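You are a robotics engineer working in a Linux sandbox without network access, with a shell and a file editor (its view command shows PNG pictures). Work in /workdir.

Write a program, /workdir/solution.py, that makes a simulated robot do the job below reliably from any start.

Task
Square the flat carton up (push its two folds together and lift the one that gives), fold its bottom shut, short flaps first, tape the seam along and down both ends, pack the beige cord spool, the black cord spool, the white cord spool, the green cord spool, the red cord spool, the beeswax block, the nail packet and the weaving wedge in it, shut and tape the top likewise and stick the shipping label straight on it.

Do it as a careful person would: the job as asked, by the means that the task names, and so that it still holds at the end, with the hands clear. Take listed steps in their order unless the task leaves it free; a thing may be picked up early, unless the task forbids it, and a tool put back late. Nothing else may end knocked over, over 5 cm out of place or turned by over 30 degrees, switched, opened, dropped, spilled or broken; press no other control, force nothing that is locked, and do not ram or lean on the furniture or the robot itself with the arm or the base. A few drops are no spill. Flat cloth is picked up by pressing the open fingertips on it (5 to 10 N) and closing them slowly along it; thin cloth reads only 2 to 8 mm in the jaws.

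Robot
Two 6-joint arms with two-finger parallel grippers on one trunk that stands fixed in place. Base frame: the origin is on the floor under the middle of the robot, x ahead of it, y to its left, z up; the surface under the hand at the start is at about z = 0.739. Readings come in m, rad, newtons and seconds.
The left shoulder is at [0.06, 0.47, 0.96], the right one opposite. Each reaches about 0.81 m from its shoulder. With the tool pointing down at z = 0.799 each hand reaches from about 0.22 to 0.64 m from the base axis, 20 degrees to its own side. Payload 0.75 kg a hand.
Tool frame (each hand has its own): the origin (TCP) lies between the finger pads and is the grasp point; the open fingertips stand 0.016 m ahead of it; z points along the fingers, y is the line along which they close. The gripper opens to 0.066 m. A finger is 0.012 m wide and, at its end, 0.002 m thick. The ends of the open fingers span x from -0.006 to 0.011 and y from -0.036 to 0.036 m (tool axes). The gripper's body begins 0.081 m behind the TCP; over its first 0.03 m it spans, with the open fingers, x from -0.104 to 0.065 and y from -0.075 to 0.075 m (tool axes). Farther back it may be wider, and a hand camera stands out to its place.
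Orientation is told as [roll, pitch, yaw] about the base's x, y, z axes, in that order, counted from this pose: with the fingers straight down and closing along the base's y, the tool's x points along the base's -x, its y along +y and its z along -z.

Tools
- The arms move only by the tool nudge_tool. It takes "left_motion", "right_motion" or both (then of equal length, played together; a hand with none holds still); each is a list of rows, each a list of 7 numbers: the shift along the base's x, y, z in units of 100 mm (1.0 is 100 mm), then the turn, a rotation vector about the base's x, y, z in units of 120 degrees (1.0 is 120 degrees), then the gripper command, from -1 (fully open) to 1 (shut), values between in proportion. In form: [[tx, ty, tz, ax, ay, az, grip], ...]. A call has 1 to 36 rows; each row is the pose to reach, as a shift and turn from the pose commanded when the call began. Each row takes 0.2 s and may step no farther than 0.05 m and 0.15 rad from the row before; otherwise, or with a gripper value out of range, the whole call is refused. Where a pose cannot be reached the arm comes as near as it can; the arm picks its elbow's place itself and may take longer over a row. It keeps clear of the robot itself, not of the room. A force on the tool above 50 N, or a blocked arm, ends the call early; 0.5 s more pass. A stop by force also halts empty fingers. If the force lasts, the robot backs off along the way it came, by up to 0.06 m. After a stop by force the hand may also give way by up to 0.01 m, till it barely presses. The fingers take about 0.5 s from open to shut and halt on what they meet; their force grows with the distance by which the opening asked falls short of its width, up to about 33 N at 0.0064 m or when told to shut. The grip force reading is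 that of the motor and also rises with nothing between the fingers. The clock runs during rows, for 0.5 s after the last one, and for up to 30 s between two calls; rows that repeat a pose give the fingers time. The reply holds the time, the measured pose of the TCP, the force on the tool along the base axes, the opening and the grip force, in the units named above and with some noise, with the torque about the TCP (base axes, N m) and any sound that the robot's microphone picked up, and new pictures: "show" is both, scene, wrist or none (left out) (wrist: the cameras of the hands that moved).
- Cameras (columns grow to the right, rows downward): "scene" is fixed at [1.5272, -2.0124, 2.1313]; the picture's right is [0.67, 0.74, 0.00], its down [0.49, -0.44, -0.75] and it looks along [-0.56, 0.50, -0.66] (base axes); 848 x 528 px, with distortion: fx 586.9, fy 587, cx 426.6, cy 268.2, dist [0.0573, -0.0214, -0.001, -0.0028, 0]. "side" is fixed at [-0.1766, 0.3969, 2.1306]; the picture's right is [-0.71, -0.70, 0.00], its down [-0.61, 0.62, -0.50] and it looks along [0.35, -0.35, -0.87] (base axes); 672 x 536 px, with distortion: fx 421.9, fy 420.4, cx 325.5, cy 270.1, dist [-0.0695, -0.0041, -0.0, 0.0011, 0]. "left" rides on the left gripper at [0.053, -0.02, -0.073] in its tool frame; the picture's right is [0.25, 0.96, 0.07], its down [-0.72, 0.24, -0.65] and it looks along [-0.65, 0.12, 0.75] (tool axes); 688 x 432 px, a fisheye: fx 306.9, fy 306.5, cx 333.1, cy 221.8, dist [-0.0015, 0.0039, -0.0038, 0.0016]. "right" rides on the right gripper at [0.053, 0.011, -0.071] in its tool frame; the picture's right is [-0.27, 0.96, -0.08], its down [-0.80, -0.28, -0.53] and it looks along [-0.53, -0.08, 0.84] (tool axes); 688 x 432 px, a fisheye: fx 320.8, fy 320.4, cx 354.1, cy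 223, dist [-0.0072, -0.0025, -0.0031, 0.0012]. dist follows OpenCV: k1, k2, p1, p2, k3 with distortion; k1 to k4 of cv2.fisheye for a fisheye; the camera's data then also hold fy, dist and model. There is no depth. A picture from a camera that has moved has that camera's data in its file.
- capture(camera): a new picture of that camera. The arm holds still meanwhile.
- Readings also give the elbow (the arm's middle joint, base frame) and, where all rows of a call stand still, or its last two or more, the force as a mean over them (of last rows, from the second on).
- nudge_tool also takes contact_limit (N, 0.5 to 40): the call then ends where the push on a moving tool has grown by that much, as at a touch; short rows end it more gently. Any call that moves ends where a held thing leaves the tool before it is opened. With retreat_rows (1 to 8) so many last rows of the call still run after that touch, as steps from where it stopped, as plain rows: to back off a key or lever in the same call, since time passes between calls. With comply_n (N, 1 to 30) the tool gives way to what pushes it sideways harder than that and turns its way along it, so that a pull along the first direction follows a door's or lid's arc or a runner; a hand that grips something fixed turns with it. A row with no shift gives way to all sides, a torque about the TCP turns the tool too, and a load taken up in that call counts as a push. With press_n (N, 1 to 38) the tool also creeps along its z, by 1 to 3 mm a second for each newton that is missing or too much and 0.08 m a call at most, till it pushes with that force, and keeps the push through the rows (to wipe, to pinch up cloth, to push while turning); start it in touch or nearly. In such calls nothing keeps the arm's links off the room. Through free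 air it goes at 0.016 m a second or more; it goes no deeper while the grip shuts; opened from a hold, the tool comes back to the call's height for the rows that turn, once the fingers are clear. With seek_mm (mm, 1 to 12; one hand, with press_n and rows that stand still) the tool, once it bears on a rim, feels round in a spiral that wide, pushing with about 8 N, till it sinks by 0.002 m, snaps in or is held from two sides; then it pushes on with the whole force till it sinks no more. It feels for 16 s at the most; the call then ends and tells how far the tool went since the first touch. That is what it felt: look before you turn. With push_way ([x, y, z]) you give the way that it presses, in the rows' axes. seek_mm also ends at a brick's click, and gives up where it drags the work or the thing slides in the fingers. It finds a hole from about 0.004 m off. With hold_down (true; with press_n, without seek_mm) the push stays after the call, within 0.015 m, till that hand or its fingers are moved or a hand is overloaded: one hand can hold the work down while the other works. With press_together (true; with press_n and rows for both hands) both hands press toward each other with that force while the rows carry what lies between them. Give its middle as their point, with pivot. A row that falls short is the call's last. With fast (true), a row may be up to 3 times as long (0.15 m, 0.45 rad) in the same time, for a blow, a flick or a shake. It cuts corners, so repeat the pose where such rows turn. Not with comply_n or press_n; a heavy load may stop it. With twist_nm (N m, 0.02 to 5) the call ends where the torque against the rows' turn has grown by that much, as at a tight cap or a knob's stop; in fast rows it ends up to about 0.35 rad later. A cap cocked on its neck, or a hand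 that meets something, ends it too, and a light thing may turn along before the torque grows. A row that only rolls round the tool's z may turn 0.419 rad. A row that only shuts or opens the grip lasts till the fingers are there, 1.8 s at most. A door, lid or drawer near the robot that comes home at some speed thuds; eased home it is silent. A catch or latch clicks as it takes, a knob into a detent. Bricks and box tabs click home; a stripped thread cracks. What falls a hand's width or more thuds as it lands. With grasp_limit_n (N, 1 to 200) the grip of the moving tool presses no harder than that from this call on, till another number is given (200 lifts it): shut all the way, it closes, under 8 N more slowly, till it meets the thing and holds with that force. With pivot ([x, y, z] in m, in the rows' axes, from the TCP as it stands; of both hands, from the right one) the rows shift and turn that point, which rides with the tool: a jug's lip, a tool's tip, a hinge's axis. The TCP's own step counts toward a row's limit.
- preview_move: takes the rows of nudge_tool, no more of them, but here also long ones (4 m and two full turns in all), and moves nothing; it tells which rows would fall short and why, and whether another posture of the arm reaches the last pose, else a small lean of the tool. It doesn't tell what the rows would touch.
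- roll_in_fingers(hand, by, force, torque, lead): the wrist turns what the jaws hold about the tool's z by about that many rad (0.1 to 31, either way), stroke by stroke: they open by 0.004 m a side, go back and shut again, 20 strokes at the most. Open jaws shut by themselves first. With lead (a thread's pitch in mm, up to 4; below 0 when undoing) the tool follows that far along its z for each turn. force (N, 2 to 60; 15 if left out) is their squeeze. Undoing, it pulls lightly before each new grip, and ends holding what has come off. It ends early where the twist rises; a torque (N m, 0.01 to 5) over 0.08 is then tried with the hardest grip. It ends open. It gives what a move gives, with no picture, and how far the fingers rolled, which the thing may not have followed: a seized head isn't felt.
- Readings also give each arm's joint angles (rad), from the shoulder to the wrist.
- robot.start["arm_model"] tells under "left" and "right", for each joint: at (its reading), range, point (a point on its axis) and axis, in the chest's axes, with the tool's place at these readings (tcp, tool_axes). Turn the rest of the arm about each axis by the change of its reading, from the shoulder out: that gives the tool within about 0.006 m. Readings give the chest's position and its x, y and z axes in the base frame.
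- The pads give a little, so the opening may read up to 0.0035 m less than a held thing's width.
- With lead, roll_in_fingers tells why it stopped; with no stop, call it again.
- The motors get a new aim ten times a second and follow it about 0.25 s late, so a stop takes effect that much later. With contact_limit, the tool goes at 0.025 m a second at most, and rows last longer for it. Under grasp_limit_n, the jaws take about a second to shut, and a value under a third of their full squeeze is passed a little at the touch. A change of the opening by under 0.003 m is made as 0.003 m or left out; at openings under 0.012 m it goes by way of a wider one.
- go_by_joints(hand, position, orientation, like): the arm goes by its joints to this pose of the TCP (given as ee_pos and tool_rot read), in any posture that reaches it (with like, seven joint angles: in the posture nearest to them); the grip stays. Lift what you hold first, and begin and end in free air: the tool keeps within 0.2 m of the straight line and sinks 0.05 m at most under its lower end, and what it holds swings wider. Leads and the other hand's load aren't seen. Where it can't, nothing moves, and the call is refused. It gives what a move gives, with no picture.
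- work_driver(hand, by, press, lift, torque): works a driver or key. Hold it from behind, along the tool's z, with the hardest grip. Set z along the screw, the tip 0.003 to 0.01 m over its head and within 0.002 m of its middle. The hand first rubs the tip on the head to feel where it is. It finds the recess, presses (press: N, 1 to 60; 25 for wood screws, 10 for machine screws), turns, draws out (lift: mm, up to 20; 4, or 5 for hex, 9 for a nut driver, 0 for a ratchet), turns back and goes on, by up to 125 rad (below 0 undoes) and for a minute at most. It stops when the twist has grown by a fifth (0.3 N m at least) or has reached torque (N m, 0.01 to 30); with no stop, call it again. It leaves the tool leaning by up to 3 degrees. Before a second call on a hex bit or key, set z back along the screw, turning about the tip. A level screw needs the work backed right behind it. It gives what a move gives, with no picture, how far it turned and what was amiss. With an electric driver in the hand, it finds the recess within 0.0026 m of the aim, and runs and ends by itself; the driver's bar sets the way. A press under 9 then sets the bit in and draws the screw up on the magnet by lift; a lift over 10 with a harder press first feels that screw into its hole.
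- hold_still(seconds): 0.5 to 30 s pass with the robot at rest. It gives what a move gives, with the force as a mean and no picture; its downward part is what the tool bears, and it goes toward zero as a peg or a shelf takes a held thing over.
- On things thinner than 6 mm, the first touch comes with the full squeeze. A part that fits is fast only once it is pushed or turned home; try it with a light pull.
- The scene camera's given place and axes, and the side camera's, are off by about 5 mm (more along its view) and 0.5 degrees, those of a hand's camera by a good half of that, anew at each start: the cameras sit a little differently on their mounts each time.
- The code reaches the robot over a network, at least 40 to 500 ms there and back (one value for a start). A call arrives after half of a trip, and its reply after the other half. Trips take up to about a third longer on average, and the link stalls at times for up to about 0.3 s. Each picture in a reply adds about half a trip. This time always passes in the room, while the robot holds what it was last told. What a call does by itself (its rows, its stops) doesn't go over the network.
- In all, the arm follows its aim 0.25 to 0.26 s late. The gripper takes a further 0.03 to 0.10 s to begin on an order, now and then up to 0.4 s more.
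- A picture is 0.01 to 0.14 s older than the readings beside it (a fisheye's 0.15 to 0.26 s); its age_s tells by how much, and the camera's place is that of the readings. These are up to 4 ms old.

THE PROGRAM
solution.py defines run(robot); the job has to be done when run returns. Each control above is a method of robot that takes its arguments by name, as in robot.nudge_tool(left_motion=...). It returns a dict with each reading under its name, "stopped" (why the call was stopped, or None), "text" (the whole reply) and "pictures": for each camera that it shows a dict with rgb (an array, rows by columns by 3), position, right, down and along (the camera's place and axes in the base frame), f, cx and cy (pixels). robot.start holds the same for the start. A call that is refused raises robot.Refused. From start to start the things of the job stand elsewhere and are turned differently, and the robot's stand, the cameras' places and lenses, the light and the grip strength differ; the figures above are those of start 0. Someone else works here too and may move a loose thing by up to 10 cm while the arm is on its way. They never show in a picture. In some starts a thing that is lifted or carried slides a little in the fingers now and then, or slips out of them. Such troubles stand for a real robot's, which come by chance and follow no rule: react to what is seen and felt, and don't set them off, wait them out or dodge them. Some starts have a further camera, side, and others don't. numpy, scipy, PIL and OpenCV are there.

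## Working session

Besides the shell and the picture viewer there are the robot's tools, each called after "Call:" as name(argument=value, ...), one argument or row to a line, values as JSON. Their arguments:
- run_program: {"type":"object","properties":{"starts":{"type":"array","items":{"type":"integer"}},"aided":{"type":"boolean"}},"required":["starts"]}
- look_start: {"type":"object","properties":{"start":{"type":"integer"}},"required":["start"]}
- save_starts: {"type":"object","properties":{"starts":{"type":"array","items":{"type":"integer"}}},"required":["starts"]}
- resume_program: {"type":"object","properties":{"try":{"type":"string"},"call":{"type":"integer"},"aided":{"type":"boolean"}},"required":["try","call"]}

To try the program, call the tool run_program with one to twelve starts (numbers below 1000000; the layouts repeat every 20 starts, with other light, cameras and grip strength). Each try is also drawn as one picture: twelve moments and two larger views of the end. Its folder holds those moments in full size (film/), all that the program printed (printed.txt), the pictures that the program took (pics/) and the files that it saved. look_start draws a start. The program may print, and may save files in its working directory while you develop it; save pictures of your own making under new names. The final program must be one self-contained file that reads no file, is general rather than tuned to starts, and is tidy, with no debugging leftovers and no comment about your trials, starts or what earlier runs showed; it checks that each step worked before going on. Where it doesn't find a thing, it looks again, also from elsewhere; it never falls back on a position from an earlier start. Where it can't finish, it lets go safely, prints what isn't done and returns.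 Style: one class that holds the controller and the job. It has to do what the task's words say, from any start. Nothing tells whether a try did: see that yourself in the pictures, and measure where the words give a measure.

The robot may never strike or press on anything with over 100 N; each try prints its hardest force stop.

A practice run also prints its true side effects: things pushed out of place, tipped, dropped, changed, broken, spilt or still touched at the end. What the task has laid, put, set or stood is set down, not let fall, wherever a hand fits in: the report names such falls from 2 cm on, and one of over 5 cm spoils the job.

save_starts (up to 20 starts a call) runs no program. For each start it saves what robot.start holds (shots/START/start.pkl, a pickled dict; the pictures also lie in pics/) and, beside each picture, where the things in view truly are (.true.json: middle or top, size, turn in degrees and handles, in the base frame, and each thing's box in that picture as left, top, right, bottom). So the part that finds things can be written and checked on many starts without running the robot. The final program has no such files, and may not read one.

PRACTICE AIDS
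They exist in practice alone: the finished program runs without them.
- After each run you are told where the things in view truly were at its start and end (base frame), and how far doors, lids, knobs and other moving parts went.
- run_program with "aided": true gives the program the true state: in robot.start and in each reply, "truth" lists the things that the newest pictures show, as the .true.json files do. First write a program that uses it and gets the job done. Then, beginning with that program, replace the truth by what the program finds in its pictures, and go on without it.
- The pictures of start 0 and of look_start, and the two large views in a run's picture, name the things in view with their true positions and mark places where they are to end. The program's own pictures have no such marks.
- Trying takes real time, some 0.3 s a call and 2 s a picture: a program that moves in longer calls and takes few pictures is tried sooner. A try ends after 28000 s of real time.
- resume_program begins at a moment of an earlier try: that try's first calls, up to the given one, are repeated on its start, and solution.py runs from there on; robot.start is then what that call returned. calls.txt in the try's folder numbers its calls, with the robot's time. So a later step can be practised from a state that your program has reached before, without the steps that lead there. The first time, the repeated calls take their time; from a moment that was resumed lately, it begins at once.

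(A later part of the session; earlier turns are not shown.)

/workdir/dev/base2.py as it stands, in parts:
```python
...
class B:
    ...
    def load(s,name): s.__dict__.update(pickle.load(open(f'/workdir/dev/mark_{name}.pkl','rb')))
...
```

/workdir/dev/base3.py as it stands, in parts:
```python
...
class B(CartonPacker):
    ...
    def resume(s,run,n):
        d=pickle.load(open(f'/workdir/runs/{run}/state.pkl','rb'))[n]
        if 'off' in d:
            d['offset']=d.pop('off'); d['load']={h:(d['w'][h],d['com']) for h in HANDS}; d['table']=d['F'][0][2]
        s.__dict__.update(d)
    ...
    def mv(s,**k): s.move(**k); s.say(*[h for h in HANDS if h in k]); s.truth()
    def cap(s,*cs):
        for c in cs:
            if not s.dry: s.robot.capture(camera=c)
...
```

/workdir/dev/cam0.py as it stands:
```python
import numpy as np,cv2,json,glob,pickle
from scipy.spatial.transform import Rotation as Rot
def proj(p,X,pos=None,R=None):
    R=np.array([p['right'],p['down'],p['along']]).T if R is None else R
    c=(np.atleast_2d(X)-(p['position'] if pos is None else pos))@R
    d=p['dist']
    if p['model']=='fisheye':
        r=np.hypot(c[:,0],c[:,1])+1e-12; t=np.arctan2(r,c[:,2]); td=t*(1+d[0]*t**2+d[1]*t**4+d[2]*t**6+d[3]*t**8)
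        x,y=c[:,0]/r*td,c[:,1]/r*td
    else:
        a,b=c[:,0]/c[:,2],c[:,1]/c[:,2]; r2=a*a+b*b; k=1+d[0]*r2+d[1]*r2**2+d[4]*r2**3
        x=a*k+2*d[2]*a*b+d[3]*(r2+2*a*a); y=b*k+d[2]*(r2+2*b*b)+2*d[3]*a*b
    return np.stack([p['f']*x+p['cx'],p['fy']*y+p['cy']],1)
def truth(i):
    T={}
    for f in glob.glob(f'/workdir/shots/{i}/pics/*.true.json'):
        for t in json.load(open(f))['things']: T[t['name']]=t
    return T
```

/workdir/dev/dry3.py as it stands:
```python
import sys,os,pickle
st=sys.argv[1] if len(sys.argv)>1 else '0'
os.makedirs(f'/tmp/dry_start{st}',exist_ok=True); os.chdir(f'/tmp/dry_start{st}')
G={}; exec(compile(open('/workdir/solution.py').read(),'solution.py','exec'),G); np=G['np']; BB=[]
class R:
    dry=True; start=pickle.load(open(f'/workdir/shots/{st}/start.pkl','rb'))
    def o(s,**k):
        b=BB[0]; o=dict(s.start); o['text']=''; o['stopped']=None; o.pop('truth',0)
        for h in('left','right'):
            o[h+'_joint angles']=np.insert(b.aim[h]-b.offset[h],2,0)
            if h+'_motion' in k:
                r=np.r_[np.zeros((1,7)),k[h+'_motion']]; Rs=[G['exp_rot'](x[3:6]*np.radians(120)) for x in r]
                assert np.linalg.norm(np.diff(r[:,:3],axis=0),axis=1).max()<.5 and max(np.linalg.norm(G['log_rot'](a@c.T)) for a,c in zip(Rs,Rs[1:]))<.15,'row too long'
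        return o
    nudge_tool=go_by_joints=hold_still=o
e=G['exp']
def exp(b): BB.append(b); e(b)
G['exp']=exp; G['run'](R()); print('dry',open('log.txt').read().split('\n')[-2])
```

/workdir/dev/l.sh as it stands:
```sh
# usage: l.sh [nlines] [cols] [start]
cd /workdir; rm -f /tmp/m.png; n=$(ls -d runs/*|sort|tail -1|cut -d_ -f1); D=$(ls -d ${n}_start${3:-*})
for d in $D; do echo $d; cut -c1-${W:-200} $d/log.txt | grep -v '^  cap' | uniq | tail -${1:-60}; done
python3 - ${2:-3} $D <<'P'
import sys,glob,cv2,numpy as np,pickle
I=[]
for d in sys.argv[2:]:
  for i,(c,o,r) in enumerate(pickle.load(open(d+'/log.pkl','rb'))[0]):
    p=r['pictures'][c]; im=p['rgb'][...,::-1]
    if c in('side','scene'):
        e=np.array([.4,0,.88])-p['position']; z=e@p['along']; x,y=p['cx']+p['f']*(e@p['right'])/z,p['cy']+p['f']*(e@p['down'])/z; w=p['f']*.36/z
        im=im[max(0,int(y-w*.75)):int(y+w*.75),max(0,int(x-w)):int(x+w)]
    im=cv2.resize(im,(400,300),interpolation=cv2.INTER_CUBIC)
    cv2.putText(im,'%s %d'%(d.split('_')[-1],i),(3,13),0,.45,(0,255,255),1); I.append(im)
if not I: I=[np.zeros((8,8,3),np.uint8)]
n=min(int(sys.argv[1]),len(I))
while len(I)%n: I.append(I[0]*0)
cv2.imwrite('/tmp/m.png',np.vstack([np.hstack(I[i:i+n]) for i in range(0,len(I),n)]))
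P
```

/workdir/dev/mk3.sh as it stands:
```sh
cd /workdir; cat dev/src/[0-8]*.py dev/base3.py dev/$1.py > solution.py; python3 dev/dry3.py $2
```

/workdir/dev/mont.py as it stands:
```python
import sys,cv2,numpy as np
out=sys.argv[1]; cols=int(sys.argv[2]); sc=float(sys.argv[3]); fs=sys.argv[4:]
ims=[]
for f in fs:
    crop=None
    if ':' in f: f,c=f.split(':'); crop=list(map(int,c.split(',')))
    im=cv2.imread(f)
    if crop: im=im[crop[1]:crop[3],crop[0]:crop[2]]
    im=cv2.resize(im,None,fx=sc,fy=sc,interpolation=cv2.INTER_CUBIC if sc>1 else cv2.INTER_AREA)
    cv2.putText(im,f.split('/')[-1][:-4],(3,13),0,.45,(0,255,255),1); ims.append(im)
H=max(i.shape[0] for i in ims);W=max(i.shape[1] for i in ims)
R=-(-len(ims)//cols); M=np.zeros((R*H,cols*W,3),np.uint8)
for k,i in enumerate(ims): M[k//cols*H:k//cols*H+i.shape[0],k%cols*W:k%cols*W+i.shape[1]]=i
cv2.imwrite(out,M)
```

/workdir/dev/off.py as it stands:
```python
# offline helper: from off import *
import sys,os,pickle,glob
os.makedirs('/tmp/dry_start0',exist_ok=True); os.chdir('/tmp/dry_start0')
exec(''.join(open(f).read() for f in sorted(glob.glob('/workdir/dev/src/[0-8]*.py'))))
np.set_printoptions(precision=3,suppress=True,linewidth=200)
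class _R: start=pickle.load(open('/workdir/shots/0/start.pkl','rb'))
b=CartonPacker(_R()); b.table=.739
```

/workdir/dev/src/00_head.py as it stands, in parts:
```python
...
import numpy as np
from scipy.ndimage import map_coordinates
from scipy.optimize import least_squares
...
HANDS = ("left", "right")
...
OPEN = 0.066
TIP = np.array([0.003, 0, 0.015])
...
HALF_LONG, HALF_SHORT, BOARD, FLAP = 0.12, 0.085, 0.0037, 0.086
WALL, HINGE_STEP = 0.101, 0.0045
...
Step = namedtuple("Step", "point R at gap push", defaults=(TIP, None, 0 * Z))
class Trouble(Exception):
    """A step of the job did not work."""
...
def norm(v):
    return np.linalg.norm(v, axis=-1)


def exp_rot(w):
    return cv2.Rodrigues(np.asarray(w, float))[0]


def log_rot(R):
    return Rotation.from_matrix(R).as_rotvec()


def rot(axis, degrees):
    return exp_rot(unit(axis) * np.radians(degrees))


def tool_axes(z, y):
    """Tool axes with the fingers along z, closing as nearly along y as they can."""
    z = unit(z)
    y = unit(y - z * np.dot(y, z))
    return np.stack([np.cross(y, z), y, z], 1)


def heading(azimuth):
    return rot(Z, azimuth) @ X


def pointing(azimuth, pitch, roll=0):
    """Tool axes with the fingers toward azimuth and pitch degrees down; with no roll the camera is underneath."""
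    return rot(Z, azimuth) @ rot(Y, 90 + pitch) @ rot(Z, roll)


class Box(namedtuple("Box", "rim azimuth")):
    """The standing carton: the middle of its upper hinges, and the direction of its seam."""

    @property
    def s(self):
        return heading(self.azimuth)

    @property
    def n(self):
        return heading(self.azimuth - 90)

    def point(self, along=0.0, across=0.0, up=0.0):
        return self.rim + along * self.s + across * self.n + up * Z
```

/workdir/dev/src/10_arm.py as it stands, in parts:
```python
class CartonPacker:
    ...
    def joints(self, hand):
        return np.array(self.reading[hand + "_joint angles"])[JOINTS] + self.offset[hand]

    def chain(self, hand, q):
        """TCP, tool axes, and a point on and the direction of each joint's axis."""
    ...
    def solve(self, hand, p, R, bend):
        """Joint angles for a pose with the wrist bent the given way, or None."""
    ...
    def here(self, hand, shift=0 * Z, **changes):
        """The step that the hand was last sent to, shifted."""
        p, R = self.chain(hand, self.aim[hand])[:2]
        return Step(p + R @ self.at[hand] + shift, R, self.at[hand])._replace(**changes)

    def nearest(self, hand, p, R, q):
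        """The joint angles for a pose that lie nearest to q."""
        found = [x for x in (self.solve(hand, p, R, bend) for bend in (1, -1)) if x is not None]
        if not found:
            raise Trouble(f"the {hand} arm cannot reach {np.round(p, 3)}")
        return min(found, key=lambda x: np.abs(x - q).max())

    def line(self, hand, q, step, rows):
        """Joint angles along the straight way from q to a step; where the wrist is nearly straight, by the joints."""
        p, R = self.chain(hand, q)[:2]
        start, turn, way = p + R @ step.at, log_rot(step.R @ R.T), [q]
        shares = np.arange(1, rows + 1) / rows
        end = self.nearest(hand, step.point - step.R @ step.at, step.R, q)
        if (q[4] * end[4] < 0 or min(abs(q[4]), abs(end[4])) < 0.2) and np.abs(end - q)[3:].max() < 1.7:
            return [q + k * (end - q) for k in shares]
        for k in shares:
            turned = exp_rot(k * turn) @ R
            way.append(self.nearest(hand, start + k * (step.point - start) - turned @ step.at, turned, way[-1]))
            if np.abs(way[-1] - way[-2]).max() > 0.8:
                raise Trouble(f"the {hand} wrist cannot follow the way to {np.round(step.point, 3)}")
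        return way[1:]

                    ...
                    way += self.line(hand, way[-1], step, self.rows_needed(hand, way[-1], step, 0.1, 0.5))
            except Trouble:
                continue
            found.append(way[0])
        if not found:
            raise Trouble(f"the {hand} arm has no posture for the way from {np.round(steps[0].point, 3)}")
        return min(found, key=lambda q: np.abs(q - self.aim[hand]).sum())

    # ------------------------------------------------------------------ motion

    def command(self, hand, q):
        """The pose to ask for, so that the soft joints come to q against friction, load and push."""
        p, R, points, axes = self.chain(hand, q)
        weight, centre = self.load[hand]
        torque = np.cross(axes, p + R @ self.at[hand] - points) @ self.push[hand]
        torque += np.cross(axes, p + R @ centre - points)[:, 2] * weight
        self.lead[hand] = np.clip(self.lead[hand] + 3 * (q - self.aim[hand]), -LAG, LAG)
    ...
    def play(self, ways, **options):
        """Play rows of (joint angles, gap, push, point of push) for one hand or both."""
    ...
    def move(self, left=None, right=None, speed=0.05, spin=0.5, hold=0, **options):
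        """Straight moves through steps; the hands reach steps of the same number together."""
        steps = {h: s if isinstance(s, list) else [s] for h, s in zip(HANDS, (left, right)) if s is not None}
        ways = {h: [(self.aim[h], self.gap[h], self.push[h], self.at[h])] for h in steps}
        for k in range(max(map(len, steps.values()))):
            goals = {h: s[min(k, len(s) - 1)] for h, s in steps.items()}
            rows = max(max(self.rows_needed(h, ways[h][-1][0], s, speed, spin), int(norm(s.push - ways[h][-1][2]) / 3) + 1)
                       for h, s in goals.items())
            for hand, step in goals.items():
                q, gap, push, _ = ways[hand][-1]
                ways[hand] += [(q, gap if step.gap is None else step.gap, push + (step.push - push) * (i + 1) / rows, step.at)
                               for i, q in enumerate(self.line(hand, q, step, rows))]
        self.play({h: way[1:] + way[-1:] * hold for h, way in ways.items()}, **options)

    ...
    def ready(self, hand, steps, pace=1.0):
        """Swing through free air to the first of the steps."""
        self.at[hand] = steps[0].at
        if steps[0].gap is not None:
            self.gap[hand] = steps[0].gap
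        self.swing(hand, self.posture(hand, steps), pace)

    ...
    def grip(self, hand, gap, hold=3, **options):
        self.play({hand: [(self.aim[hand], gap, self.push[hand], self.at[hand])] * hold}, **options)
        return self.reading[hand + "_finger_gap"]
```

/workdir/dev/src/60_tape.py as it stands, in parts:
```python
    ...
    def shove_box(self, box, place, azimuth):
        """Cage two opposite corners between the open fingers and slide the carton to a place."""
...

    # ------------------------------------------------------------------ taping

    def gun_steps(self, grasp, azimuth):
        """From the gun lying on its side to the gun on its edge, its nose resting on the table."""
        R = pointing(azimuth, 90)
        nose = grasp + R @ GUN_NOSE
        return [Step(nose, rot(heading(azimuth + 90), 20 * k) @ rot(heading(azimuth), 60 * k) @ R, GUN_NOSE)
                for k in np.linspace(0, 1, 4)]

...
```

View /tmp/m.png

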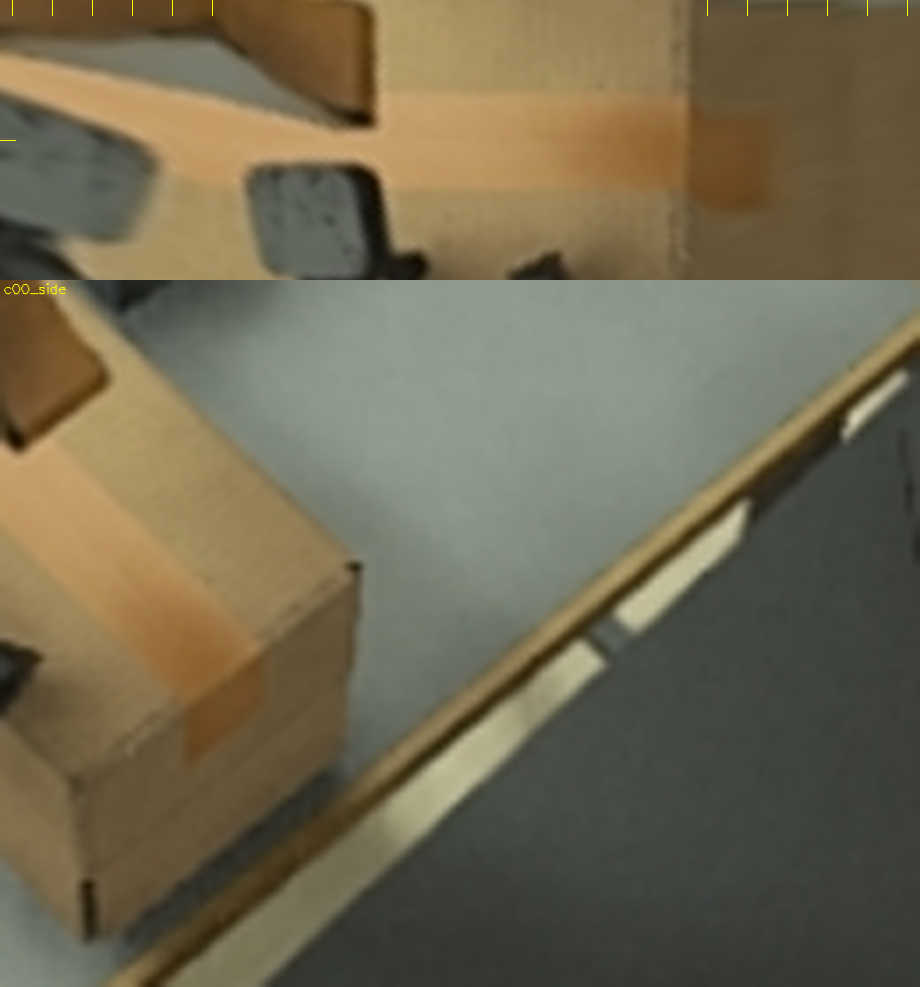

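```bash
cd /workdir; cat > /tmp/a.py <<'E'
import sys; sys.path.insert(0,'/workdir/dev')
from cam0 import *
import matplotlib; 
E
cat > dev/layouts.py <<'E'
import sys; sys.path.insert(0,'/workdir/dev')
from cam0 import *
I=[]
for i in range(20):
    S=pickle.load(open(f'/workdir/shots/{i}/start.pkl','rb')); T=truth(i)
    L=T.get('shipping label',{}); G=[t for n,t in T.items() if any(k in n for k in('spool','wax','nail','wedge'))]
    m=min(G,key=lambda t:t['centre'][1]) if G else None
    print(i,L.get('centre'),L.get('yaw'),len(G),m and m['centre'][:2],np.round([min(t['centre'][0] for t in G),max(t['centre'][0] for t in G),max(t['centre'][1] for t in G),max(np.hypot(t['centre'][0]-.06,t['centre'][1]-.47) for t in G)],2),'side' in S['pictures'])
print([ (n,t.get('size')) for n,t in truth(0).items() if 'carton' not in n or 'inside' in n]); print(truth(0)['flat carton inside'])
E
python3 dev/layouts.py
```

```text
0 [0.565, -0.292, 0.814] -93.0 8 [0.501, 0.32] [0.32 0.62 0.43 0.58] True
1 [0.706, -0.262, 0.813] -66.0 8 [0.477, 0.328] [0.3  0.67 0.55 0.61] True
2 [0.616, -0.234, 0.813] -85.0 8 [0.412, 0.342] [0.27 0.57 0.5  0.52] True
3 [0.635, -0.277, 0.818] -101.0 8 [0.421, 0.277] [0.33 0.62 0.51 0.58] True
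4 [0.68, -0.277, 0.806] -112.0 8 [0.647, 0.248] [0.36 0.7  0.48 0.64] True
5 [0.576, -0.293, 0.811] -93.0 8 [0.604, 0.311] [0.32 0.64 0.44 0.58] True
6 [0.483, -0.301, 0.818] -101.0 8 [0.615, 0.241] [0.33 0.63 0.48 0.6 ] True
7 [0.557, -0.332, 0.818] -96.0 8 [0.636, 0.19] [0.33 0.67 0.37 0.64] True
8 [0.583, -0.324, 0.819] -94.0 8 [0.638, 0.232] [0.35 0.67 0.38 0.63] True
9 [0.602, -0.235, 0.813] -85.0 8 [0.544, 0.328] [0.26 0.58 0.48 0.52] True
10 [0.576, -0.256, 0.814] -89.0 8 [0.57, 0.318] [0.28 0.59 0.47 0.53] True
11 [0.603, -0.284, 0.812] -89.0 8 [0.604, 0.262] [0.32 0.63 0.42 0.58] True
12 [0.566, -0.302, 0.805] -91.0 8 [0.605, 0.233] [0.31 0.62 0.42 0.59] True
13 [0.578, -0.324, 0.813] -95.0 8 [0.647, 0.247] [0.36 0.65 0.41 0.63] True
14 [0.575, -0.318, 0.819] -94.0 8 [0.609, 0.286] [0.35 0.62 0.42 0.58] True
15 [0.601, -0.235, 0.812] -86.0 8 [0.309, 0.355] [0.27 0.58 0.47 0.53] True
16 [0.583, -0.253, 0.816] -89.0 8 [0.6, 0.286] [0.3  0.6  0.45 0.57] True
17 [0.61, -0.278, 0.805] -88.0 8 [0.61, 0.283] [0.34 0.62 0.41 0.58] True
18 [0.567, -0.31, 0.806] -92.0 8 [0.571, 0.282] [0.33 0.59 0.45 0.54] True
19 [0.56, -0.292, 0.817] -92.0 8 [0.624, 0.248] [0.32 0.62 0.42 0.61] True
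[('beige cord spool', [0.054, 0.054, 0.045]), ('flat carton inside', [0.228, 0.158]), ('black cord spool', [0.054, 0.054, 0.045]), ('white cord spool', [0.054, 0.054, 0.045]), ('green cord spool', [0.054, 0.054, 0.045]), ('red cord spool', [0.054, 0.054, 0.045]), ('beeswax block', [0.056, 0.033, 0.024]), ('nail packet', [0.072, 0.043, 0.031]), ('weaving wedge', [0.094, 0.029, 0.02]), ('shipping label', [0.076, 0.114, 0.0])]
{'name': 'flat carton inside', 'top': [0.39, 0.102, 0.828], 'size': [0.228, 0.158], 'yaw': -93.0}
```

```bash
cd /workdir && diff dev/e18.py dev/e19.py; cut -c1-150 runs/037_start0/log.txt | head -30; cut -c1-150 runs/038_start0/log.txt | head -24;  cut -c1-150 runs/040_start0/log.txt | head -30
```

```text
3c3
<     def chk(): b.truth(); assert not b.o['stopped']
---
>     def chk(): b.truth(); assert not b.o['stopped'] and 'reach' not in b.o['text']
19,21c19
<     b.ready('left',l1+l2+l3+l4+l5+l6); b.ready('right',r1+r2+r3+r4+r5+r6)
<     mv(left=l1,right=r1,step=.02); mv(left=l2,right=r2); mv(left=l3,quiet=False); b.cap('side'); b.cap('left')
<     mv(right=r3,step=.025); mv(right=r4,quiet=False); b.cap('side')
---
>     mv(right=r3[:2]+[tip(M-.19*s-.08*n+.09*Z,RS)],step=.02); b.ready('right',[(*tip(M-.08*s-.15*n+.08*Z,RN(15)),0),r3[3]]+r4+r5+r6); mv(right=(*r3[3],0),step=.02); mv(right=r4,quiet=False); b.cap('side')
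26c24
<     b.resume('034_start0',21)
---
>     b.resume('036_start0',28)
   TRUTH [0.301, -0.052, 0.876] -63.0 90 [0.378, -0.012, 0.92] -63.0 rB=99 lB=100 bW=91
ready right [ 1.2 -0.2  1.8  1.3 -1.  -1.6] [ 1.5  0.3  2.5  2.  -0.6 -0.8]
#30 r t112 [ 0.271 -0.158  1.014] e [0 2 5] [0.9 0.1 0.3] F [1 3 1] gap66 q [ 1.4 -0.2  2.5  1.3 -0.9 -0.8]
   TRUTH [0.288, -0.053, 0.876] -66.0 90 [0.368, -0.018, 0.92] -66.0 fB=-6 rB=101 bW=88 bB=-1 lB=98
#32 r t118 [ 0.321 -0.037  0.993] e [-5  5  9] [ 0.7 -1.   1. ] F [-5 -6  6] gap66 q [ 1.3  0.2  2.   1.3 -0.8 -0.8]
   TRUTH [0.318, -0.03, 0.876] -61.0 90 [0.394, 0.012, 0.92] -61.0 fB=15 rB=103 lB=94 bW=92 rW=88
  cap 0 side
   TRUTH [0.318, -0.029, 0.876] -61.0 90 [0.394, 0.012, 0.92] -61.0 fB=15 rB=102 lB=94 bW=92 rW=88
   TRUTH [0.346, -0.006, 0.876] -62.0 90 [0.423, 0.034, 0.92] -62.0 fB=2 rB=60 lB=58 bB=-1 rW=89
   TRUTH [0.349, -0.004, 0.876] -62.0 90 [0.426, 0.037, 0.92] -62.0 fB=2 rB=60 lB=58 rW=89 fT=-1
  cap 1 side
   TRUTH [0.349, -0.004, 0.876] -62.0 90 [0.426, 0.037, 0.92] -62.0 fB=2 rB=60 lB=58 rW=89 fT=-1
   TRUTH [0.349, -0.004, 0.876] -62.0 90 [0.426, 0.037, 0.92] -62.0 fB=2 bB=-1 lB=58 rB=60 bW=91
#38 l t136 [0.382 0.019 0.945] e [11  8 -4] [0.3 0.3 1.4] F [3 2 5] gap66 q [ 0.9  0.4  1.6  0.5  0.6 -0.5]
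   TRUTH [0.352, 0.0, 0.875] -47.0 86 [0.413, 0.056, 0.926] -47.0 fB=-4 rB=60 lB=58 bB=-1 rW=88
  cap 2 side
   TRUTH [0.352, 0.0, 0.875] -47.0 86 [0.413, 0.056, 0.926] -47.0 fB=-4 rB=60 lB=58 bB=-1 rW=88
   TRUTH [0.336, -0.011, 0.876] -45.0 90 [0.398, 0.05, 0.92] -45.0 fB=-2 rB=60 lB=59 bB=-1 rW=88
  cap 3 side
   TRUTH [0.336, -0.011, 0.876] -45.0 90 [0.398, 0.05, 0.92] -45.0 fB=-2 rB=60 lB=59 bB=-1 rW=88
  cap 4 right
   TRUTH [0.336, -0.011, 0.876] -45.0 90 [0.398, 0.05, 0.92] -45.0 fB=-2 rB=60 lB=59 bB=-1 rW=88
ready right [ 0.6 -0.2  2.  -1.7 -0.7  0.3] [ 0.8  0.3  2.4 -0.5 -0.3  1.5]
#30 r t112 [ 0.34  -0.111  1.064] e [3 0 1] [-0.1 -0.  -0.6] F [ 2  4 -1] gap66 q [ 0.8 -0.1  2.3 -0.6 -0.5  0.5]
#31 r t115 [ 0.338 -0.112  1.026] e [1 0 3] [ 0.1 -0.8 -0.1] F [2 0 6] gap0 q [ 0.8 -0.   2.4 -0.5 -0.7  0.3]
   TRUTH [0.301, -0.052, 0.876] -63.0 90 [0.378, -0.012, 0.92] -63.0 rB=99 lB=100 fB=1 bW=91
   TRUTH [0.305, -0.047, 0.876] -63.0 90 [0.382, -0.007, 0.92] -63.0 rB=100 fB=16 lB=99 bW=92
#33 r t120 [ 0.392 -0.083  1.004] e [2 0 2] [ 0.5 -0.1 -0.3] F [-2 -2  7] gap0 q [ 0.7  0.1  2.1 -0.8 -0.4  0.7]
   TRUTH [0.304, -0.048, 0.876] -63.0 90 [0.381, -0.008, 0.92] -63.0 rB=100 fB=40 lB=99 bW=92
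  cap 0 side
   TRUTH [0.304, -0.048, 0.876] -63.0 90 [0.381, -0.008, 0.92] -63.0 rB=100 fB=40 lB=99 bW=92
   TRUTH [0.301, -0.048, 0.876] -61.0 90 [0.377, -0.007, 0.92] -61.0 rB=87 fB=40 rW=90 lB=86
#36 r t128 [ 0.419 -0.068  0.939] e [ 0  0 -4] [-0.5  0.2 -0.2] F [-2 -4  8] gap0 q [ 0.7  0.3  2.  -1.3 -0.3  1.1]
   TRUTH [0.299, -0.051, 0.876] -62.0 90 [0.375, -0.009, 0.92] -62.0 rB=91 rW=90 fB=89 bW=90
  cap 1 side
   TRUTH [0.299, -0.051, 0.876] -62.0 90 [0.375, -0.009, 0.92] -62.0 rB=91 rW=90 fB=89 bW=90
   TRUTH [0.299, -0.051, 0.876] -62.0 90 [0.375, -0.009, 0.92] -62.0 rB=92 rW=90 fB=89 bW=90
#39 l t137 [0.41  0.016 0.987] e [21 14  5] [-0.4 -1.1  1.9] F [6 2 6] gap66 q [ 0.8  0.4  1.5  0.5  0.7 -0.5]
   TRUTH [0.29, -0.057, 0.876] -57.0 90 [0.363, -0.01, 0.92] -57.0 rB=92 bB=7 rW=88 fB=88 lB=90
  cap 2 side
   TRUTH [0.29, -0.057, 0.876] -57.0 90 [0.362, -0.01, 0.92] -57.0 rB=92 bB=7 rW=88 fB=88 lB=90
   TRUTH [0.271, -0.084, 0.876] -53.0 90 [0.34, -0.031, 0.92] -53.0 bB=2 bW=92 rB=85 lB=89 fB=49
#42 l t146 [ 0.384 -0.006  0.969] e [ 8 -1 20] [-1.9 -2.   0.5] F [ 1  1 30] gap66 q [ 0.9  0.4  1.5  0.5  0.6 -0.5]
   TRUTH [0.265, -0.091, 0.876] -53.0 90 [0.335, -0.039, 0.92] -53.0 bB=3 bW=92 rB=85 lB=89 fB=49
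  cap 3 side
   TRUTH [0.265, -0.092, 0.876] -53.0 90 [0.334, -0.04, 0.92] -53.0 bB=3 bW=92 rB=85 lB=89 fB=49
   TRUTH [0.299, -0.051, 0.876] -62.0 90 [0.375, -0.009, 0.92] -62.0 rB=92 rW=90 fB=89 bW=90
#39 l t138 [0.39  0.03  0.991] e [-2 -2 -1] [-0.6  0.2 -0.1] F [ 2 -1  7] gap0 q [ 1.2  0.5  1.5 -1.3  1.1  1.9]
   TRUTH [0.298, -0.051, 0.876] -62.0 90 [0.375, -0.01, 0.92] -62.0 rB=92 bB=51 rW=90 fB=89 lB=90
  cap 0 side
   TRUTH [0.298, -0.051, 0.876] -62.0 90 [0.375, -0.01, 0.92] -62.0 rB=92 bB=52 rW=90 fB=89 lB=90
   TRUTH [0.298, -0.049, 0.876] -62.0 90 [0.374, -0.008, 0.92] -62.0 bB=53 lB=88 fB=50 rB=87 bW=90
#42 l t147 [0.38  0.023 0.945] e [7 2 6] [-0.9 -0.4  0.5] F [ 1  3 13] gap0 q [ 1.2  0.5  1.5 -1.2  1.   1.9]
   TRUTH [0.287, -0.065, 0.876] -57.0 90 [0.36, -0.018, 0.92] -57.0 bB=88 lB=90 fB=81 bW=90 rB=90
  cap 1 side
   TRUTH [0.287, -0.065, 0.876] -57.0 90 [0.36, -0.018, 0.92] -57.0 bB=88 lB=90 fB=81 bW=90 rB=90
   TRUTH [0.274, -0.071, 0.876] -57.0 90 [0.347, -0.023, 0.92] -57.0 bB=46 lB=87 fB=50 rB=87 bW=90
   TRUTH [0.274, -0.071, 0.876] -57.0 90 [0.347, -0.023, 0.92] -57.0 bB=46 lB=87 fB=50 rB=87 bW=90
  cap 2 left
   TRUTH [0.274, -0.071, 0.876] -57.0 90 [0.347, -0.023, 0.92] -57.0 bB=46 lB=87 fB=50 rB=87 bW=90
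#47 l t158 [0.361 0.024 0.944] e [3 1 0] [ 0.3 -0.5 -0.5] F [ 0  0 14] gap66 q [ 1.   0.3  1.7  0.1  0.6 -0.2]
   TRUTH [0.264, -0.086, 0.876] -55.0 90 [0.335, -0.037, 0.92] -55.0 bB=46 lB=89 bW=90 fB=50 lW=90
  cap 3 side
   TRUTH [0.264, -0.086, 0.876] -55.0 90 [0.335, -0.037, 0.92] -55.0 bB=46 lB=89 bW=90 fB=50 lW=90
  cap 4 left
   TRUTH [0.264, -0.086, 0.876] -55.0 90 [0.335, -0.037, 0.92] -55.0 bB=46 lB=89 bW=90 fB=50 lW=90
```

```bash
cd /workdir && python3 - <<'E'
s=open('dev/src/00_head.py').read()
s=s.rstrip('\n')+'''

    def on_flap(self, side, angle, radius, lift=0.004):
        """A point over the flap of the wall that faces `side`, with the flap folded in by `angle`."""
        hinge = self.rim + (HALF_LONG * side - HINGE_STEP * Z if abs(side @ self.s) > 0.5 else HALF_SHORT * side)
        return hinge + rot(np.cross(side, Z), angle) @ (radius * Z + lift * side)


'''
s=s.replace('''class Box(''','''def fingertip(side, gap=OPEN):
    return TIP + side * (gap / 2 + 0.001) * Y


class Box(''')
open('dev/src/00_head.py','w').write(s)
s=open('dev/src/60_tape.py').read()
a=s.index('    # ------------------------------------------------------------------ taping')
open('dev/src/50_turn.py','w').write(s[:a]+'''    def clamp(self, centre, azimuth, roll, force, out=0.0):
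        """Both end walls pressed: the left hand's two fingertips turn the carton about the right hand's shut tip."""
        s = heading(azimuth)
        reach = (HALF_LONG + BOARD + out) * s
        return (Step(centre + reach, pointing(azimuth + 180, 8, roll), gap=0.05, push=-force * s),
                Step(centre - reach, pointing(18 + 0.8 * azimuth, 8, -90), gap=0, push=force * s))

    def both(self, pairs, **options):
        self.move(left=[p[0] for p in pairs], right=[p[1] for p in pairs], **options)

    def turn_over(self, box, place, azimuth):
        low, high = box.point(up=-0.085), box.point(up=-0.005)
        goal = np.array([*place, self.table + 0.087])
        before = [self.clamp(high + 0.1 * Z, box.azimuth, 90, 0, 0.04), self.clamp(low, box.azimuth, 90, 0, 0.025)]
        press = [self.clamp(low, box.azimuth, 90, force) for force in (0, 7)]
        turn = [self.clamp(high, box.azimuth, roll, 7) for roll in (80, 40, 0, -40, -80)]
        turn += [self.clamp(goal + up * Z, azimuth, -90, 7) for up in (0.03, 0)]
        after = [self.clamp(goal + up * Z, azimuth, -90, 0, out) for up, out in ((0, 0), (0, 0.03), (0.2, 0.04))]
        for k, hand in enumerate(HANDS):
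            self.ready(hand, [pair[k] for pair in before + press + turn + after])
        self.both(before[1:], speed=0.12)
        self.both(press, speed=0.025, hold=2)
        self.both(turn, spin=0.4)
        self.both(after, speed=0.08)

''')
open('dev/src/60_tape.py','w').write(s[a:].rstrip('\n')+'''

    def return_gun(self, grasp, azimuth):
        roll = self.gun_steps(grasp, azimuth)[::-1]
        self.ready("right", [roll[0]._replace(point=roll[0].point + 0.2 * Z)] + roll, 0.7)
        self.move(right=roll[0], speed=0.1)
        self.move(right=roll, spin=0.35)
        self.load["right"] = (0.0, 0 * Z)
        self.grip("right", 0.05)
        self.move(right=self.here("right", 0.2 * Z), speed=0.12)

''')
E
cat > dev/f12.py <<'E'
def tbox(b,h,dry):
    b.cap('scene')
    if b.dry: return Box(np.array([*dry[:2],b.table+h]),dry[2])
    i=b.T['inside']; b.truth(); return Box(np.array([*i['top'][:2],b.table+h]),(i['yaw']-60)%180+60)
def exp(b):
    b.resume('053_start0',95); box=Box(np.array([.391,-.051,b.table+.1869]),177)
    S=b.side_hold
    b.mv(left=[S(box,.01,0),S(box,.1,0,.15)],speed=.1)
    b.return_gun(np.array([.322,-.429,b.table+.03])+.05*heading(6.5),6.5)
    b.shove_box(box,(.38,-.01),112); box=tbox(b,.1869,(.38,-.01,112))
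    b.turn_over(box,(.37,.02),118); b.cap('scene','side'); b.truth()
E
sh dev/mk3.sh f12
```

```text
dry FAIL #103 [('exp', 17), ('exp', 450), ('shove_box', 311), ('move', 250), ('line', 183)] Trouble('the left wrist cannot follow the way to [0.266 0.075 0.891]')
```

```bash
cd /workdir && python3 - <<'E'
s=open('dev/src/10_arm.py').read()
a=s.index('    def line(self'); z=s.index('    # ------------------------------------------------------------------ motion')
s=s[:a]+'''    def line(self, hand, q, step):
        """Joint angles along the straight way from q to a step; past a straight wrist, by the joints."""
        p, R = self.chain(hand, q)[:2]
        start, turn, way = p + R @ step.at, log_rot(step.R @ R.T), [q]
        for k in np.linspace(0, 1, self.rows_needed(hand, q, step, 0.1, 0.5) + 1)[1:]:
            turned = exp_rot(k * turn) @ R
            way.append(self.nearest(hand, start + k * (step.point - start) - turned @ step.at, turned, way[-1]))
        way, end = np.array(way), self.nearest(hand, step.point - step.R @ step.at, step.R, q)
        if np.abs(way[:, 4]).min() < 0.2 and np.abs(end - q)[3:].max() < 1.8:
            return np.array([q, end])
        if np.abs(np.diff(way, axis=0)).max() > 0.8:
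            raise Trouble(f"the {hand} wrist cannot follow the way to {np.round(step.point, 3)}")
        return way

    def rows_needed(self, hand, q, step, speed, spin):
        p, R = self.chain(hand, q)[:2]
        return int(max(norm(step.point - p - R @ step.at) / (0.2 * speed), norm(step.point - step.R @ step.at - p) / 0.03,
                       norm(log_rot(step.R @ R.T)) / (0.2 * spin)) + 1)

    def posture(self, hand, steps):
        """Joint angles for the first step from which the arm follows all the others with the least travel."""
        found = []
        for bend in (1, -1):
            way = [self.aim[hand], self.solve(hand, steps[0].point - steps[0].R @ steps[0].at, steps[0].R, bend)]
            if way[1] is None:
                continue
            try:
                for step in steps[1:]:
                    way.extend(self.line(hand, way[-1], step))
            except Trouble:
                continue
            found.append((np.abs(np.diff(way[1:], axis=0)).sum() + 0.5 * np.abs(way[1] - way[0]).sum(), way[1]))
        if not found:
            raise Trouble(f"the {hand} arm has no posture for the way from {np.round(steps[0].point, 3)}")
        return min(found, key=lambda choice: choice[0])[1]

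'''+s[z:]
a=s.index('            rows = max(max(self.rows_needed'); z=s.index('        self.play({h: way[1:]')
s=s[:a]+'''            lines = {h: self.line(h, ways[h][-1][0], s) for h, s in goals.items()}
            rows = int(max(max(self.rows_needed(h, lines[h][0], s, speed, spin), norm(s.push - ways[h][-1][2]) / 3 + 1,
                               np.abs(np.diff(lines[h], axis=0)).sum(0).max() / 0.2 + 1) for h, s in goals.items()))
            for hand, step in goals.items():
                _, gap, push, _ = ways[hand][-1]
                along = interp1d(np.linspace(0, 1, len(lines[hand])), lines[hand], axis=0)
                ways[hand] += [(along(k), gap if step.gap is None else step.gap, push + k * (step.push - push), step.at)
                               for k in np.linspace(0, 1, rows + 1)[1:]]
'''+s[z:]
open('dev/src/10_arm.py','w').write(s)
s=open('dev/src/00_head.py').read()
s=s.replace('from scipy.ndimage','from scipy.interpolate import interp1d\nfrom scipy.ndimage')
open('dev/src/00_head.py','w').write(s)
E
sh dev/mk3.sh f12
```

```text
dry END 114
```

Call:
resume_program(
  try="053_start0",
  call=95,
  aided=true,
)

```text
start 0: the program ran to its end; ended at 359 s after 22 calls; force stops 0; side effects: none; picture: runs/054_start0/film.png
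truly, at the start (base frame, m): flat carton middle [0.435, 0.1, 0.741], turned -93.0 degrees; beige cord spool middle [0.423, 0.411, 0.761], turned -72.0 degrees; flat carton inside top [0.39, 0.102, 0.828], turned -93.0 degrees; black cord spool middle [0.318, 0.325, 0.761], turned -52.0 degrees; white cord spool middle [0.34, 0.416, 0.761], turned 34.0 degrees; green cord spool middle [0.618, 0.433, 0.761], turned 58.0 degrees; red cord spool middle [0.554, 0.403, 0.761], turned 98.0 degrees; beeswax block middle [0.501, 0.32, 0.751], turned -81.0 degrees; nail packet middle [0.411, 0.338, 0.755], turned -13.0 degrees; weaving wedge middle [0.619, 0.325, 0.749], turned -83.0 degrees; shipping label middle [0.565, -0.292, 0.814], turned -93.0 degrees; flat carton back bottom flap middle [0.332, -0.065, 0.751], turned to 0.0 degrees (shut 90.0, open 0.0); flat carton front bottom flap middle [0.341, 0.105, 0.741], turned to 0.0 degrees (shut 90.0, open 0.0); flat carton left bottom flap middle [0.347, 0.14, 0.748], turned to 0.0 degrees (shut 90.0, open 0.0); flat carton back wall middle [0.426, -0.07, 0.751], turned to 178.0 degrees (shut 90.0, open 0.0); flat carton left wall middle [0.436, 0.135, 0.748], turned to 2.0 degrees (shut 90.0, open 0.0)
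truly, at the end (base frame, m): flat carton middle [0.448, 0.056, 0.791], turned -63.0 degrees; beige cord spool middle [0.423, 0.411, 0.761], turned -72.0 degrees; flat carton inside top [0.371, 0.016, 0.747], turned -63.0 degrees; black cord spool middle [0.318, 0.325, 0.761], turned -52.0 degrees; white cord spool middle [0.34, 0.416, 0.761], turned 34.0 degrees; green cord spool middle [0.618, 0.433, 0.761], turned 58.0 degrees; red cord spool middle [0.554, 0.403, 0.761], turned 98.0 degrees; beeswax block middle [0.501, 0.32, 0.751], turned -81.0 degrees; nail packet middle [0.411, 0.338, 0.755], turned -13.0 degrees; weaving wedge middle [0.619, 0.325, 0.749], turned -83.0 degrees; shipping label middle [0.565, -0.293, 0.814], turned -93.0 degrees; flat carton right top flap middle [0.428, -0.093, 0.881], turned to 0.0 degrees (shut 90.0, open 0.0); flat carton left top flap middle [0.316, 0.123, 0.881], turned to 1.1 degrees (shut 90.0, open 0.0); flat carton back top flap middle [0.295, -0.025, 0.885], turned to 0.4 degrees (shut 90.0, open 0.0); flat carton front top flap middle [0.448, 0.056, 0.885], turned to 0.1 degrees (shut 90.0, open 0.0); flat carton right wall middle [0.427, -0.093, 0.791], turned to 89.6 degrees (shut 90.0, open 0.0)
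truly, parts that move: flat carton back bottom flap turns from 90 (shut) to 0 (open) degrees: 0 at the start, 0 to 90.3 on the way, 90.2 at the end; flat carton front bottom flap turns from 90 (shut) to 0 (open) degrees: 0 at the start, 0 to 90.2 on the way, 90.2 at the end; flat carton left bottom flap turns from 90 (shut) to 0 (open) degrees: 0 at the start, 0 to 90 on the way, 90 at the end; flat carton back wall turns from 90 (shut) to 0 (open) degrees: 178 at the start, 90.4 to 178 on the way, 90.4 at the end; flat carton left wall turns from 90 (shut) to 0 (open) degrees: 2 at the start, 2 to 89.6 on the way, 89.6 at the end; flat carton right bottom flap turns from 90 (shut) to 0 (open) degrees: 90 at the start, 89.9 to 90 on the way, 89.9 at the end; flat carton right wall turns from 90 (shut) to 0 (open) degrees: 89.6 at the start, 89.6 to 89.6 on the way, 89.6 at the end; flat carton right top flap turns from 90 (shut) to 0 (open) degrees: 0 at the start, 0 to 0 on the way, 0 at the end
```

```bash
cd /workdir && sh dev/l.sh 50 3; cat > dev/fm.sh <<'E'
# zoomed film of last run: fm.sh [start]
cd /workdir; n=$(ls -d runs/*|sort|tail -1|cut -d_ -f1); python3 - $(ls -d ${n}_start${1:-*}|head -1) <<'P'
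import sys,glob,cv2,numpy as np,pickle
d=sys.argv[1]; st=int(d.split('start')[1]); p=pickle.load(open(f'shots/{st%20}/start.pkl','rb'))['pictures']['scene']
try: p=pickle.load(open(d+'/scene.pkl','rb'))
except Exception: pass
e=np.array([.4,0,.88])-p['position']; z=e@p['along']; x,y=p['cx']+p['f']*(e@p['right'])/z,p['cy']+p['f']*(e@p['down'])/z; w=p['f']*.42/z; I=[]
for f in sorted(glob.glob(d+'/film/[01]*.png'))[:12]:
    im=cv2.imread(f); k=im.shape[1]/p['rgb'].shape[1]; im=cv2.resize(im[max(0,int(k*(y-w*.75))):int(k*(y+w*.75)),max(0,int(k*(x-w))):int(k*(x+w))],(320,240),interpolation=cv2.INTER_CUBIC); cv2.putText(im,f.split('_')[-1][:-4],(3,13),0,.45,(0,255,255),1); I.append(im)
while len(I)%4: I.append(I[0]*0)
cv2.imwrite('/tmp/m.png',np.vstack([np.hstack(I[i:i+4]) for i in range(0,len(I),4)]))
P
E
sh dev/fm.sh
```

```text
runs/054_start0
#96 l t277 [0.368 0.101 1.027] e [ 0  0 -3] [ 0.3  0.3 -0.2] F [ 2 -3 -2] gap66 q [ 0.6  0.1  1.7  0.8  1.  -1.3]
   TRUTH 90 [0.39, -0.049, 0.92] -3.0 bB=90 bW=90 lB=90 rB=90
   TRUTH 90 [0.38, -0.01, 0.92] -66.0 lB=90 rB=90 bB=90 fB=90 lW=90
   TRUTH 90 [0.371, 0.016, 0.747] -63.0 lT=1 rW=90
END 117
```

View /tmp/m.png

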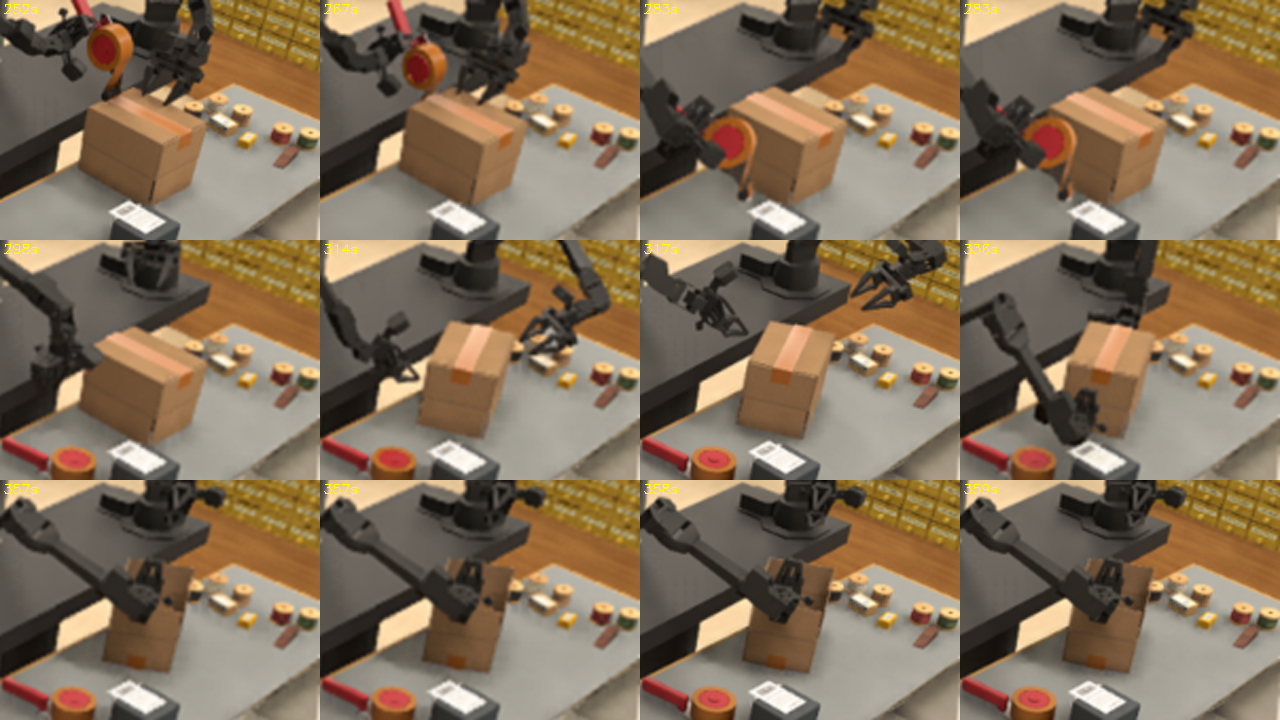

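```bash
cd /workdir; cat > dev/slots.py <<'E'
import sys; sys.path.insert(0,'/workdir/dev')
from off import *
import itertools
def bx(x,y,z,n=2): return [np.array(p) for p in itertools.product(x,y,np.linspace(*z,n))]
H=np.array(bx((-.035,.022),(-.075,.075),(-.081,-.11))+bx((.04,.067),(-.042,.002),(-.068,-.1))+bx((-.104,-.1),(-.025,.025),(-.096,-.1))+bx((-.122,-.08),(-.025,.025),(-.12,-.14))+bx((-.035,.035),(-.04,.04),(-.11,-.24),14)+bx((-.035,.026),(-.06,.06),(-.05,-.08)))
for al,ac,h in[(-.033,.03,.028),(.026,.03,.028),(.085,.03,.028),(-.048,-.03,.012),(-.048,-.03,.042),(0,.03,.053),(-.06,0.03,.028),(-.06,-.055,.01)]:
    best=[]
    for th in range(-45,40,1):
        for ph in range(-45,45,1):
            R=rot(X,ph)@rot(Y,-th)@tool_axes(-Z,-Y)
            P=(H-[.003,0,.008])@R.T+[al,ac,h+.0074]; Q=P[P[:,2]<.195]
            if len(Q): best.append((min(.12-np.abs(Q[:,0]).max(),.012)+min(.085-np.abs(Q[:,1]).max(),.012)-abs(th)*1e-5,th,ph,.12-np.abs(Q[:,0]).max(),.085-np.abs(Q[:,1]).max(),P[:,2].min()))
    print(al,ac,h,np.array(max(best)[1:]))
E
python3 dev/slots.py; python3 - <<'E'
import sys; sys.path.insert(0,'/workdir/dev')
from cam0 import *
for n,t in truth(0).items():
    if 'carton' not in n: print({k:v for k,v in t.items() if k!='box'})
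E
python3 dev/mont.py /tmp/m.png 2 1 start0/pics/000_left.png shots/3/pics/*left.png
```

```text
-0.033 0.03 0.028 [-20.     17.      0.013   0.006   0.062]
0.026 0.03 0.028 [ 0.    17.     0.021  0.009  0.073]
0.085 0.03 0.028 [27.    20.     0.012  0.006  0.047]
-0.048 -0.03 0.012 [-26.    -18.      0.016   0.006   0.041]
-0.048 -0.03 0.042 [-26.    -18.      0.021   0.006   0.071]
0 0.03 0.053 [-8.    17.     0.014  0.008  0.095]
-0.06 0.03 0.028 [-33.     19.      0.024   0.005   0.05 ]
-0.06 -0.055 0.01 [-29.    -29.      0.013  -0.003   0.023]
{'name': 'beige cord spool', 'centre': [0.423, 0.411, 0.761], 'size': [0.054, 0.054, 0.045], 'yaw': -72.0, 'tilt': 0, 'foot_top_z': [0.739, 0.784]}
{'name': 'black cord spool', 'centre': [0.318, 0.325, 0.761], 'size': [0.054, 0.054, 0.045], 'yaw': -52.0, 'tilt': 0, 'foot_top_z': [0.739, 0.784]}
{'name': 'white cord spool', 'centre': [0.34, 0.416, 0.761], 'size': [0.054, 0.054, 0.045], 'yaw': 34.0, 'tilt': 0, 'foot_top_z': [0.739, 0.784]}
{'name': 'green cord spool', 'centre': [0.618, 0.433, 0.761], 'size': [0.054, 0.054, 0.045], 'yaw': 58.0, 'tilt': 0, 'foot_top_z': [0.739, 0.784]}
{'name': 'red cord spool', 'centre': [0.554, 0.403, 0.761], 'size': [0.054, 0.054, 0.045], 'yaw': 98.0, 'tilt': 0, 'foot_top_z': [0.739, 0.784]}
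{'name': 'beeswax block', 'centre': [0.501, 0.32, 0.751], 'size': [0.056, 0.033, 0.024], 'yaw': -81.0, 'tilt': 0, 'foot_top_z': [0.739, 0.763]}
{'name': 'nail packet', 'centre': [0.411, 0.338, 0.755], 'size': [0.072, 0.043, 0.031], 'yaw': -13.0, 'tilt': 0, 'foot_top_z': [0.739, 0.771]}
{'name': 'weaving wedge', 'centre': [0.619, 0.325, 0.749], 'size': [0.094, 0.029, 0.02], 'yaw': -83.0, 'tilt': 0, 'foot_top_z': [0.739, 0.759]}
{'name': 'shipping label', 'centre': [0.565, -0.292, 0.814], 'size': [0.076, 0.114, 0.0], 'yaw': -93.0, 'tilt': 0, 'foot_top_z': [0.814, 0.815]}
```

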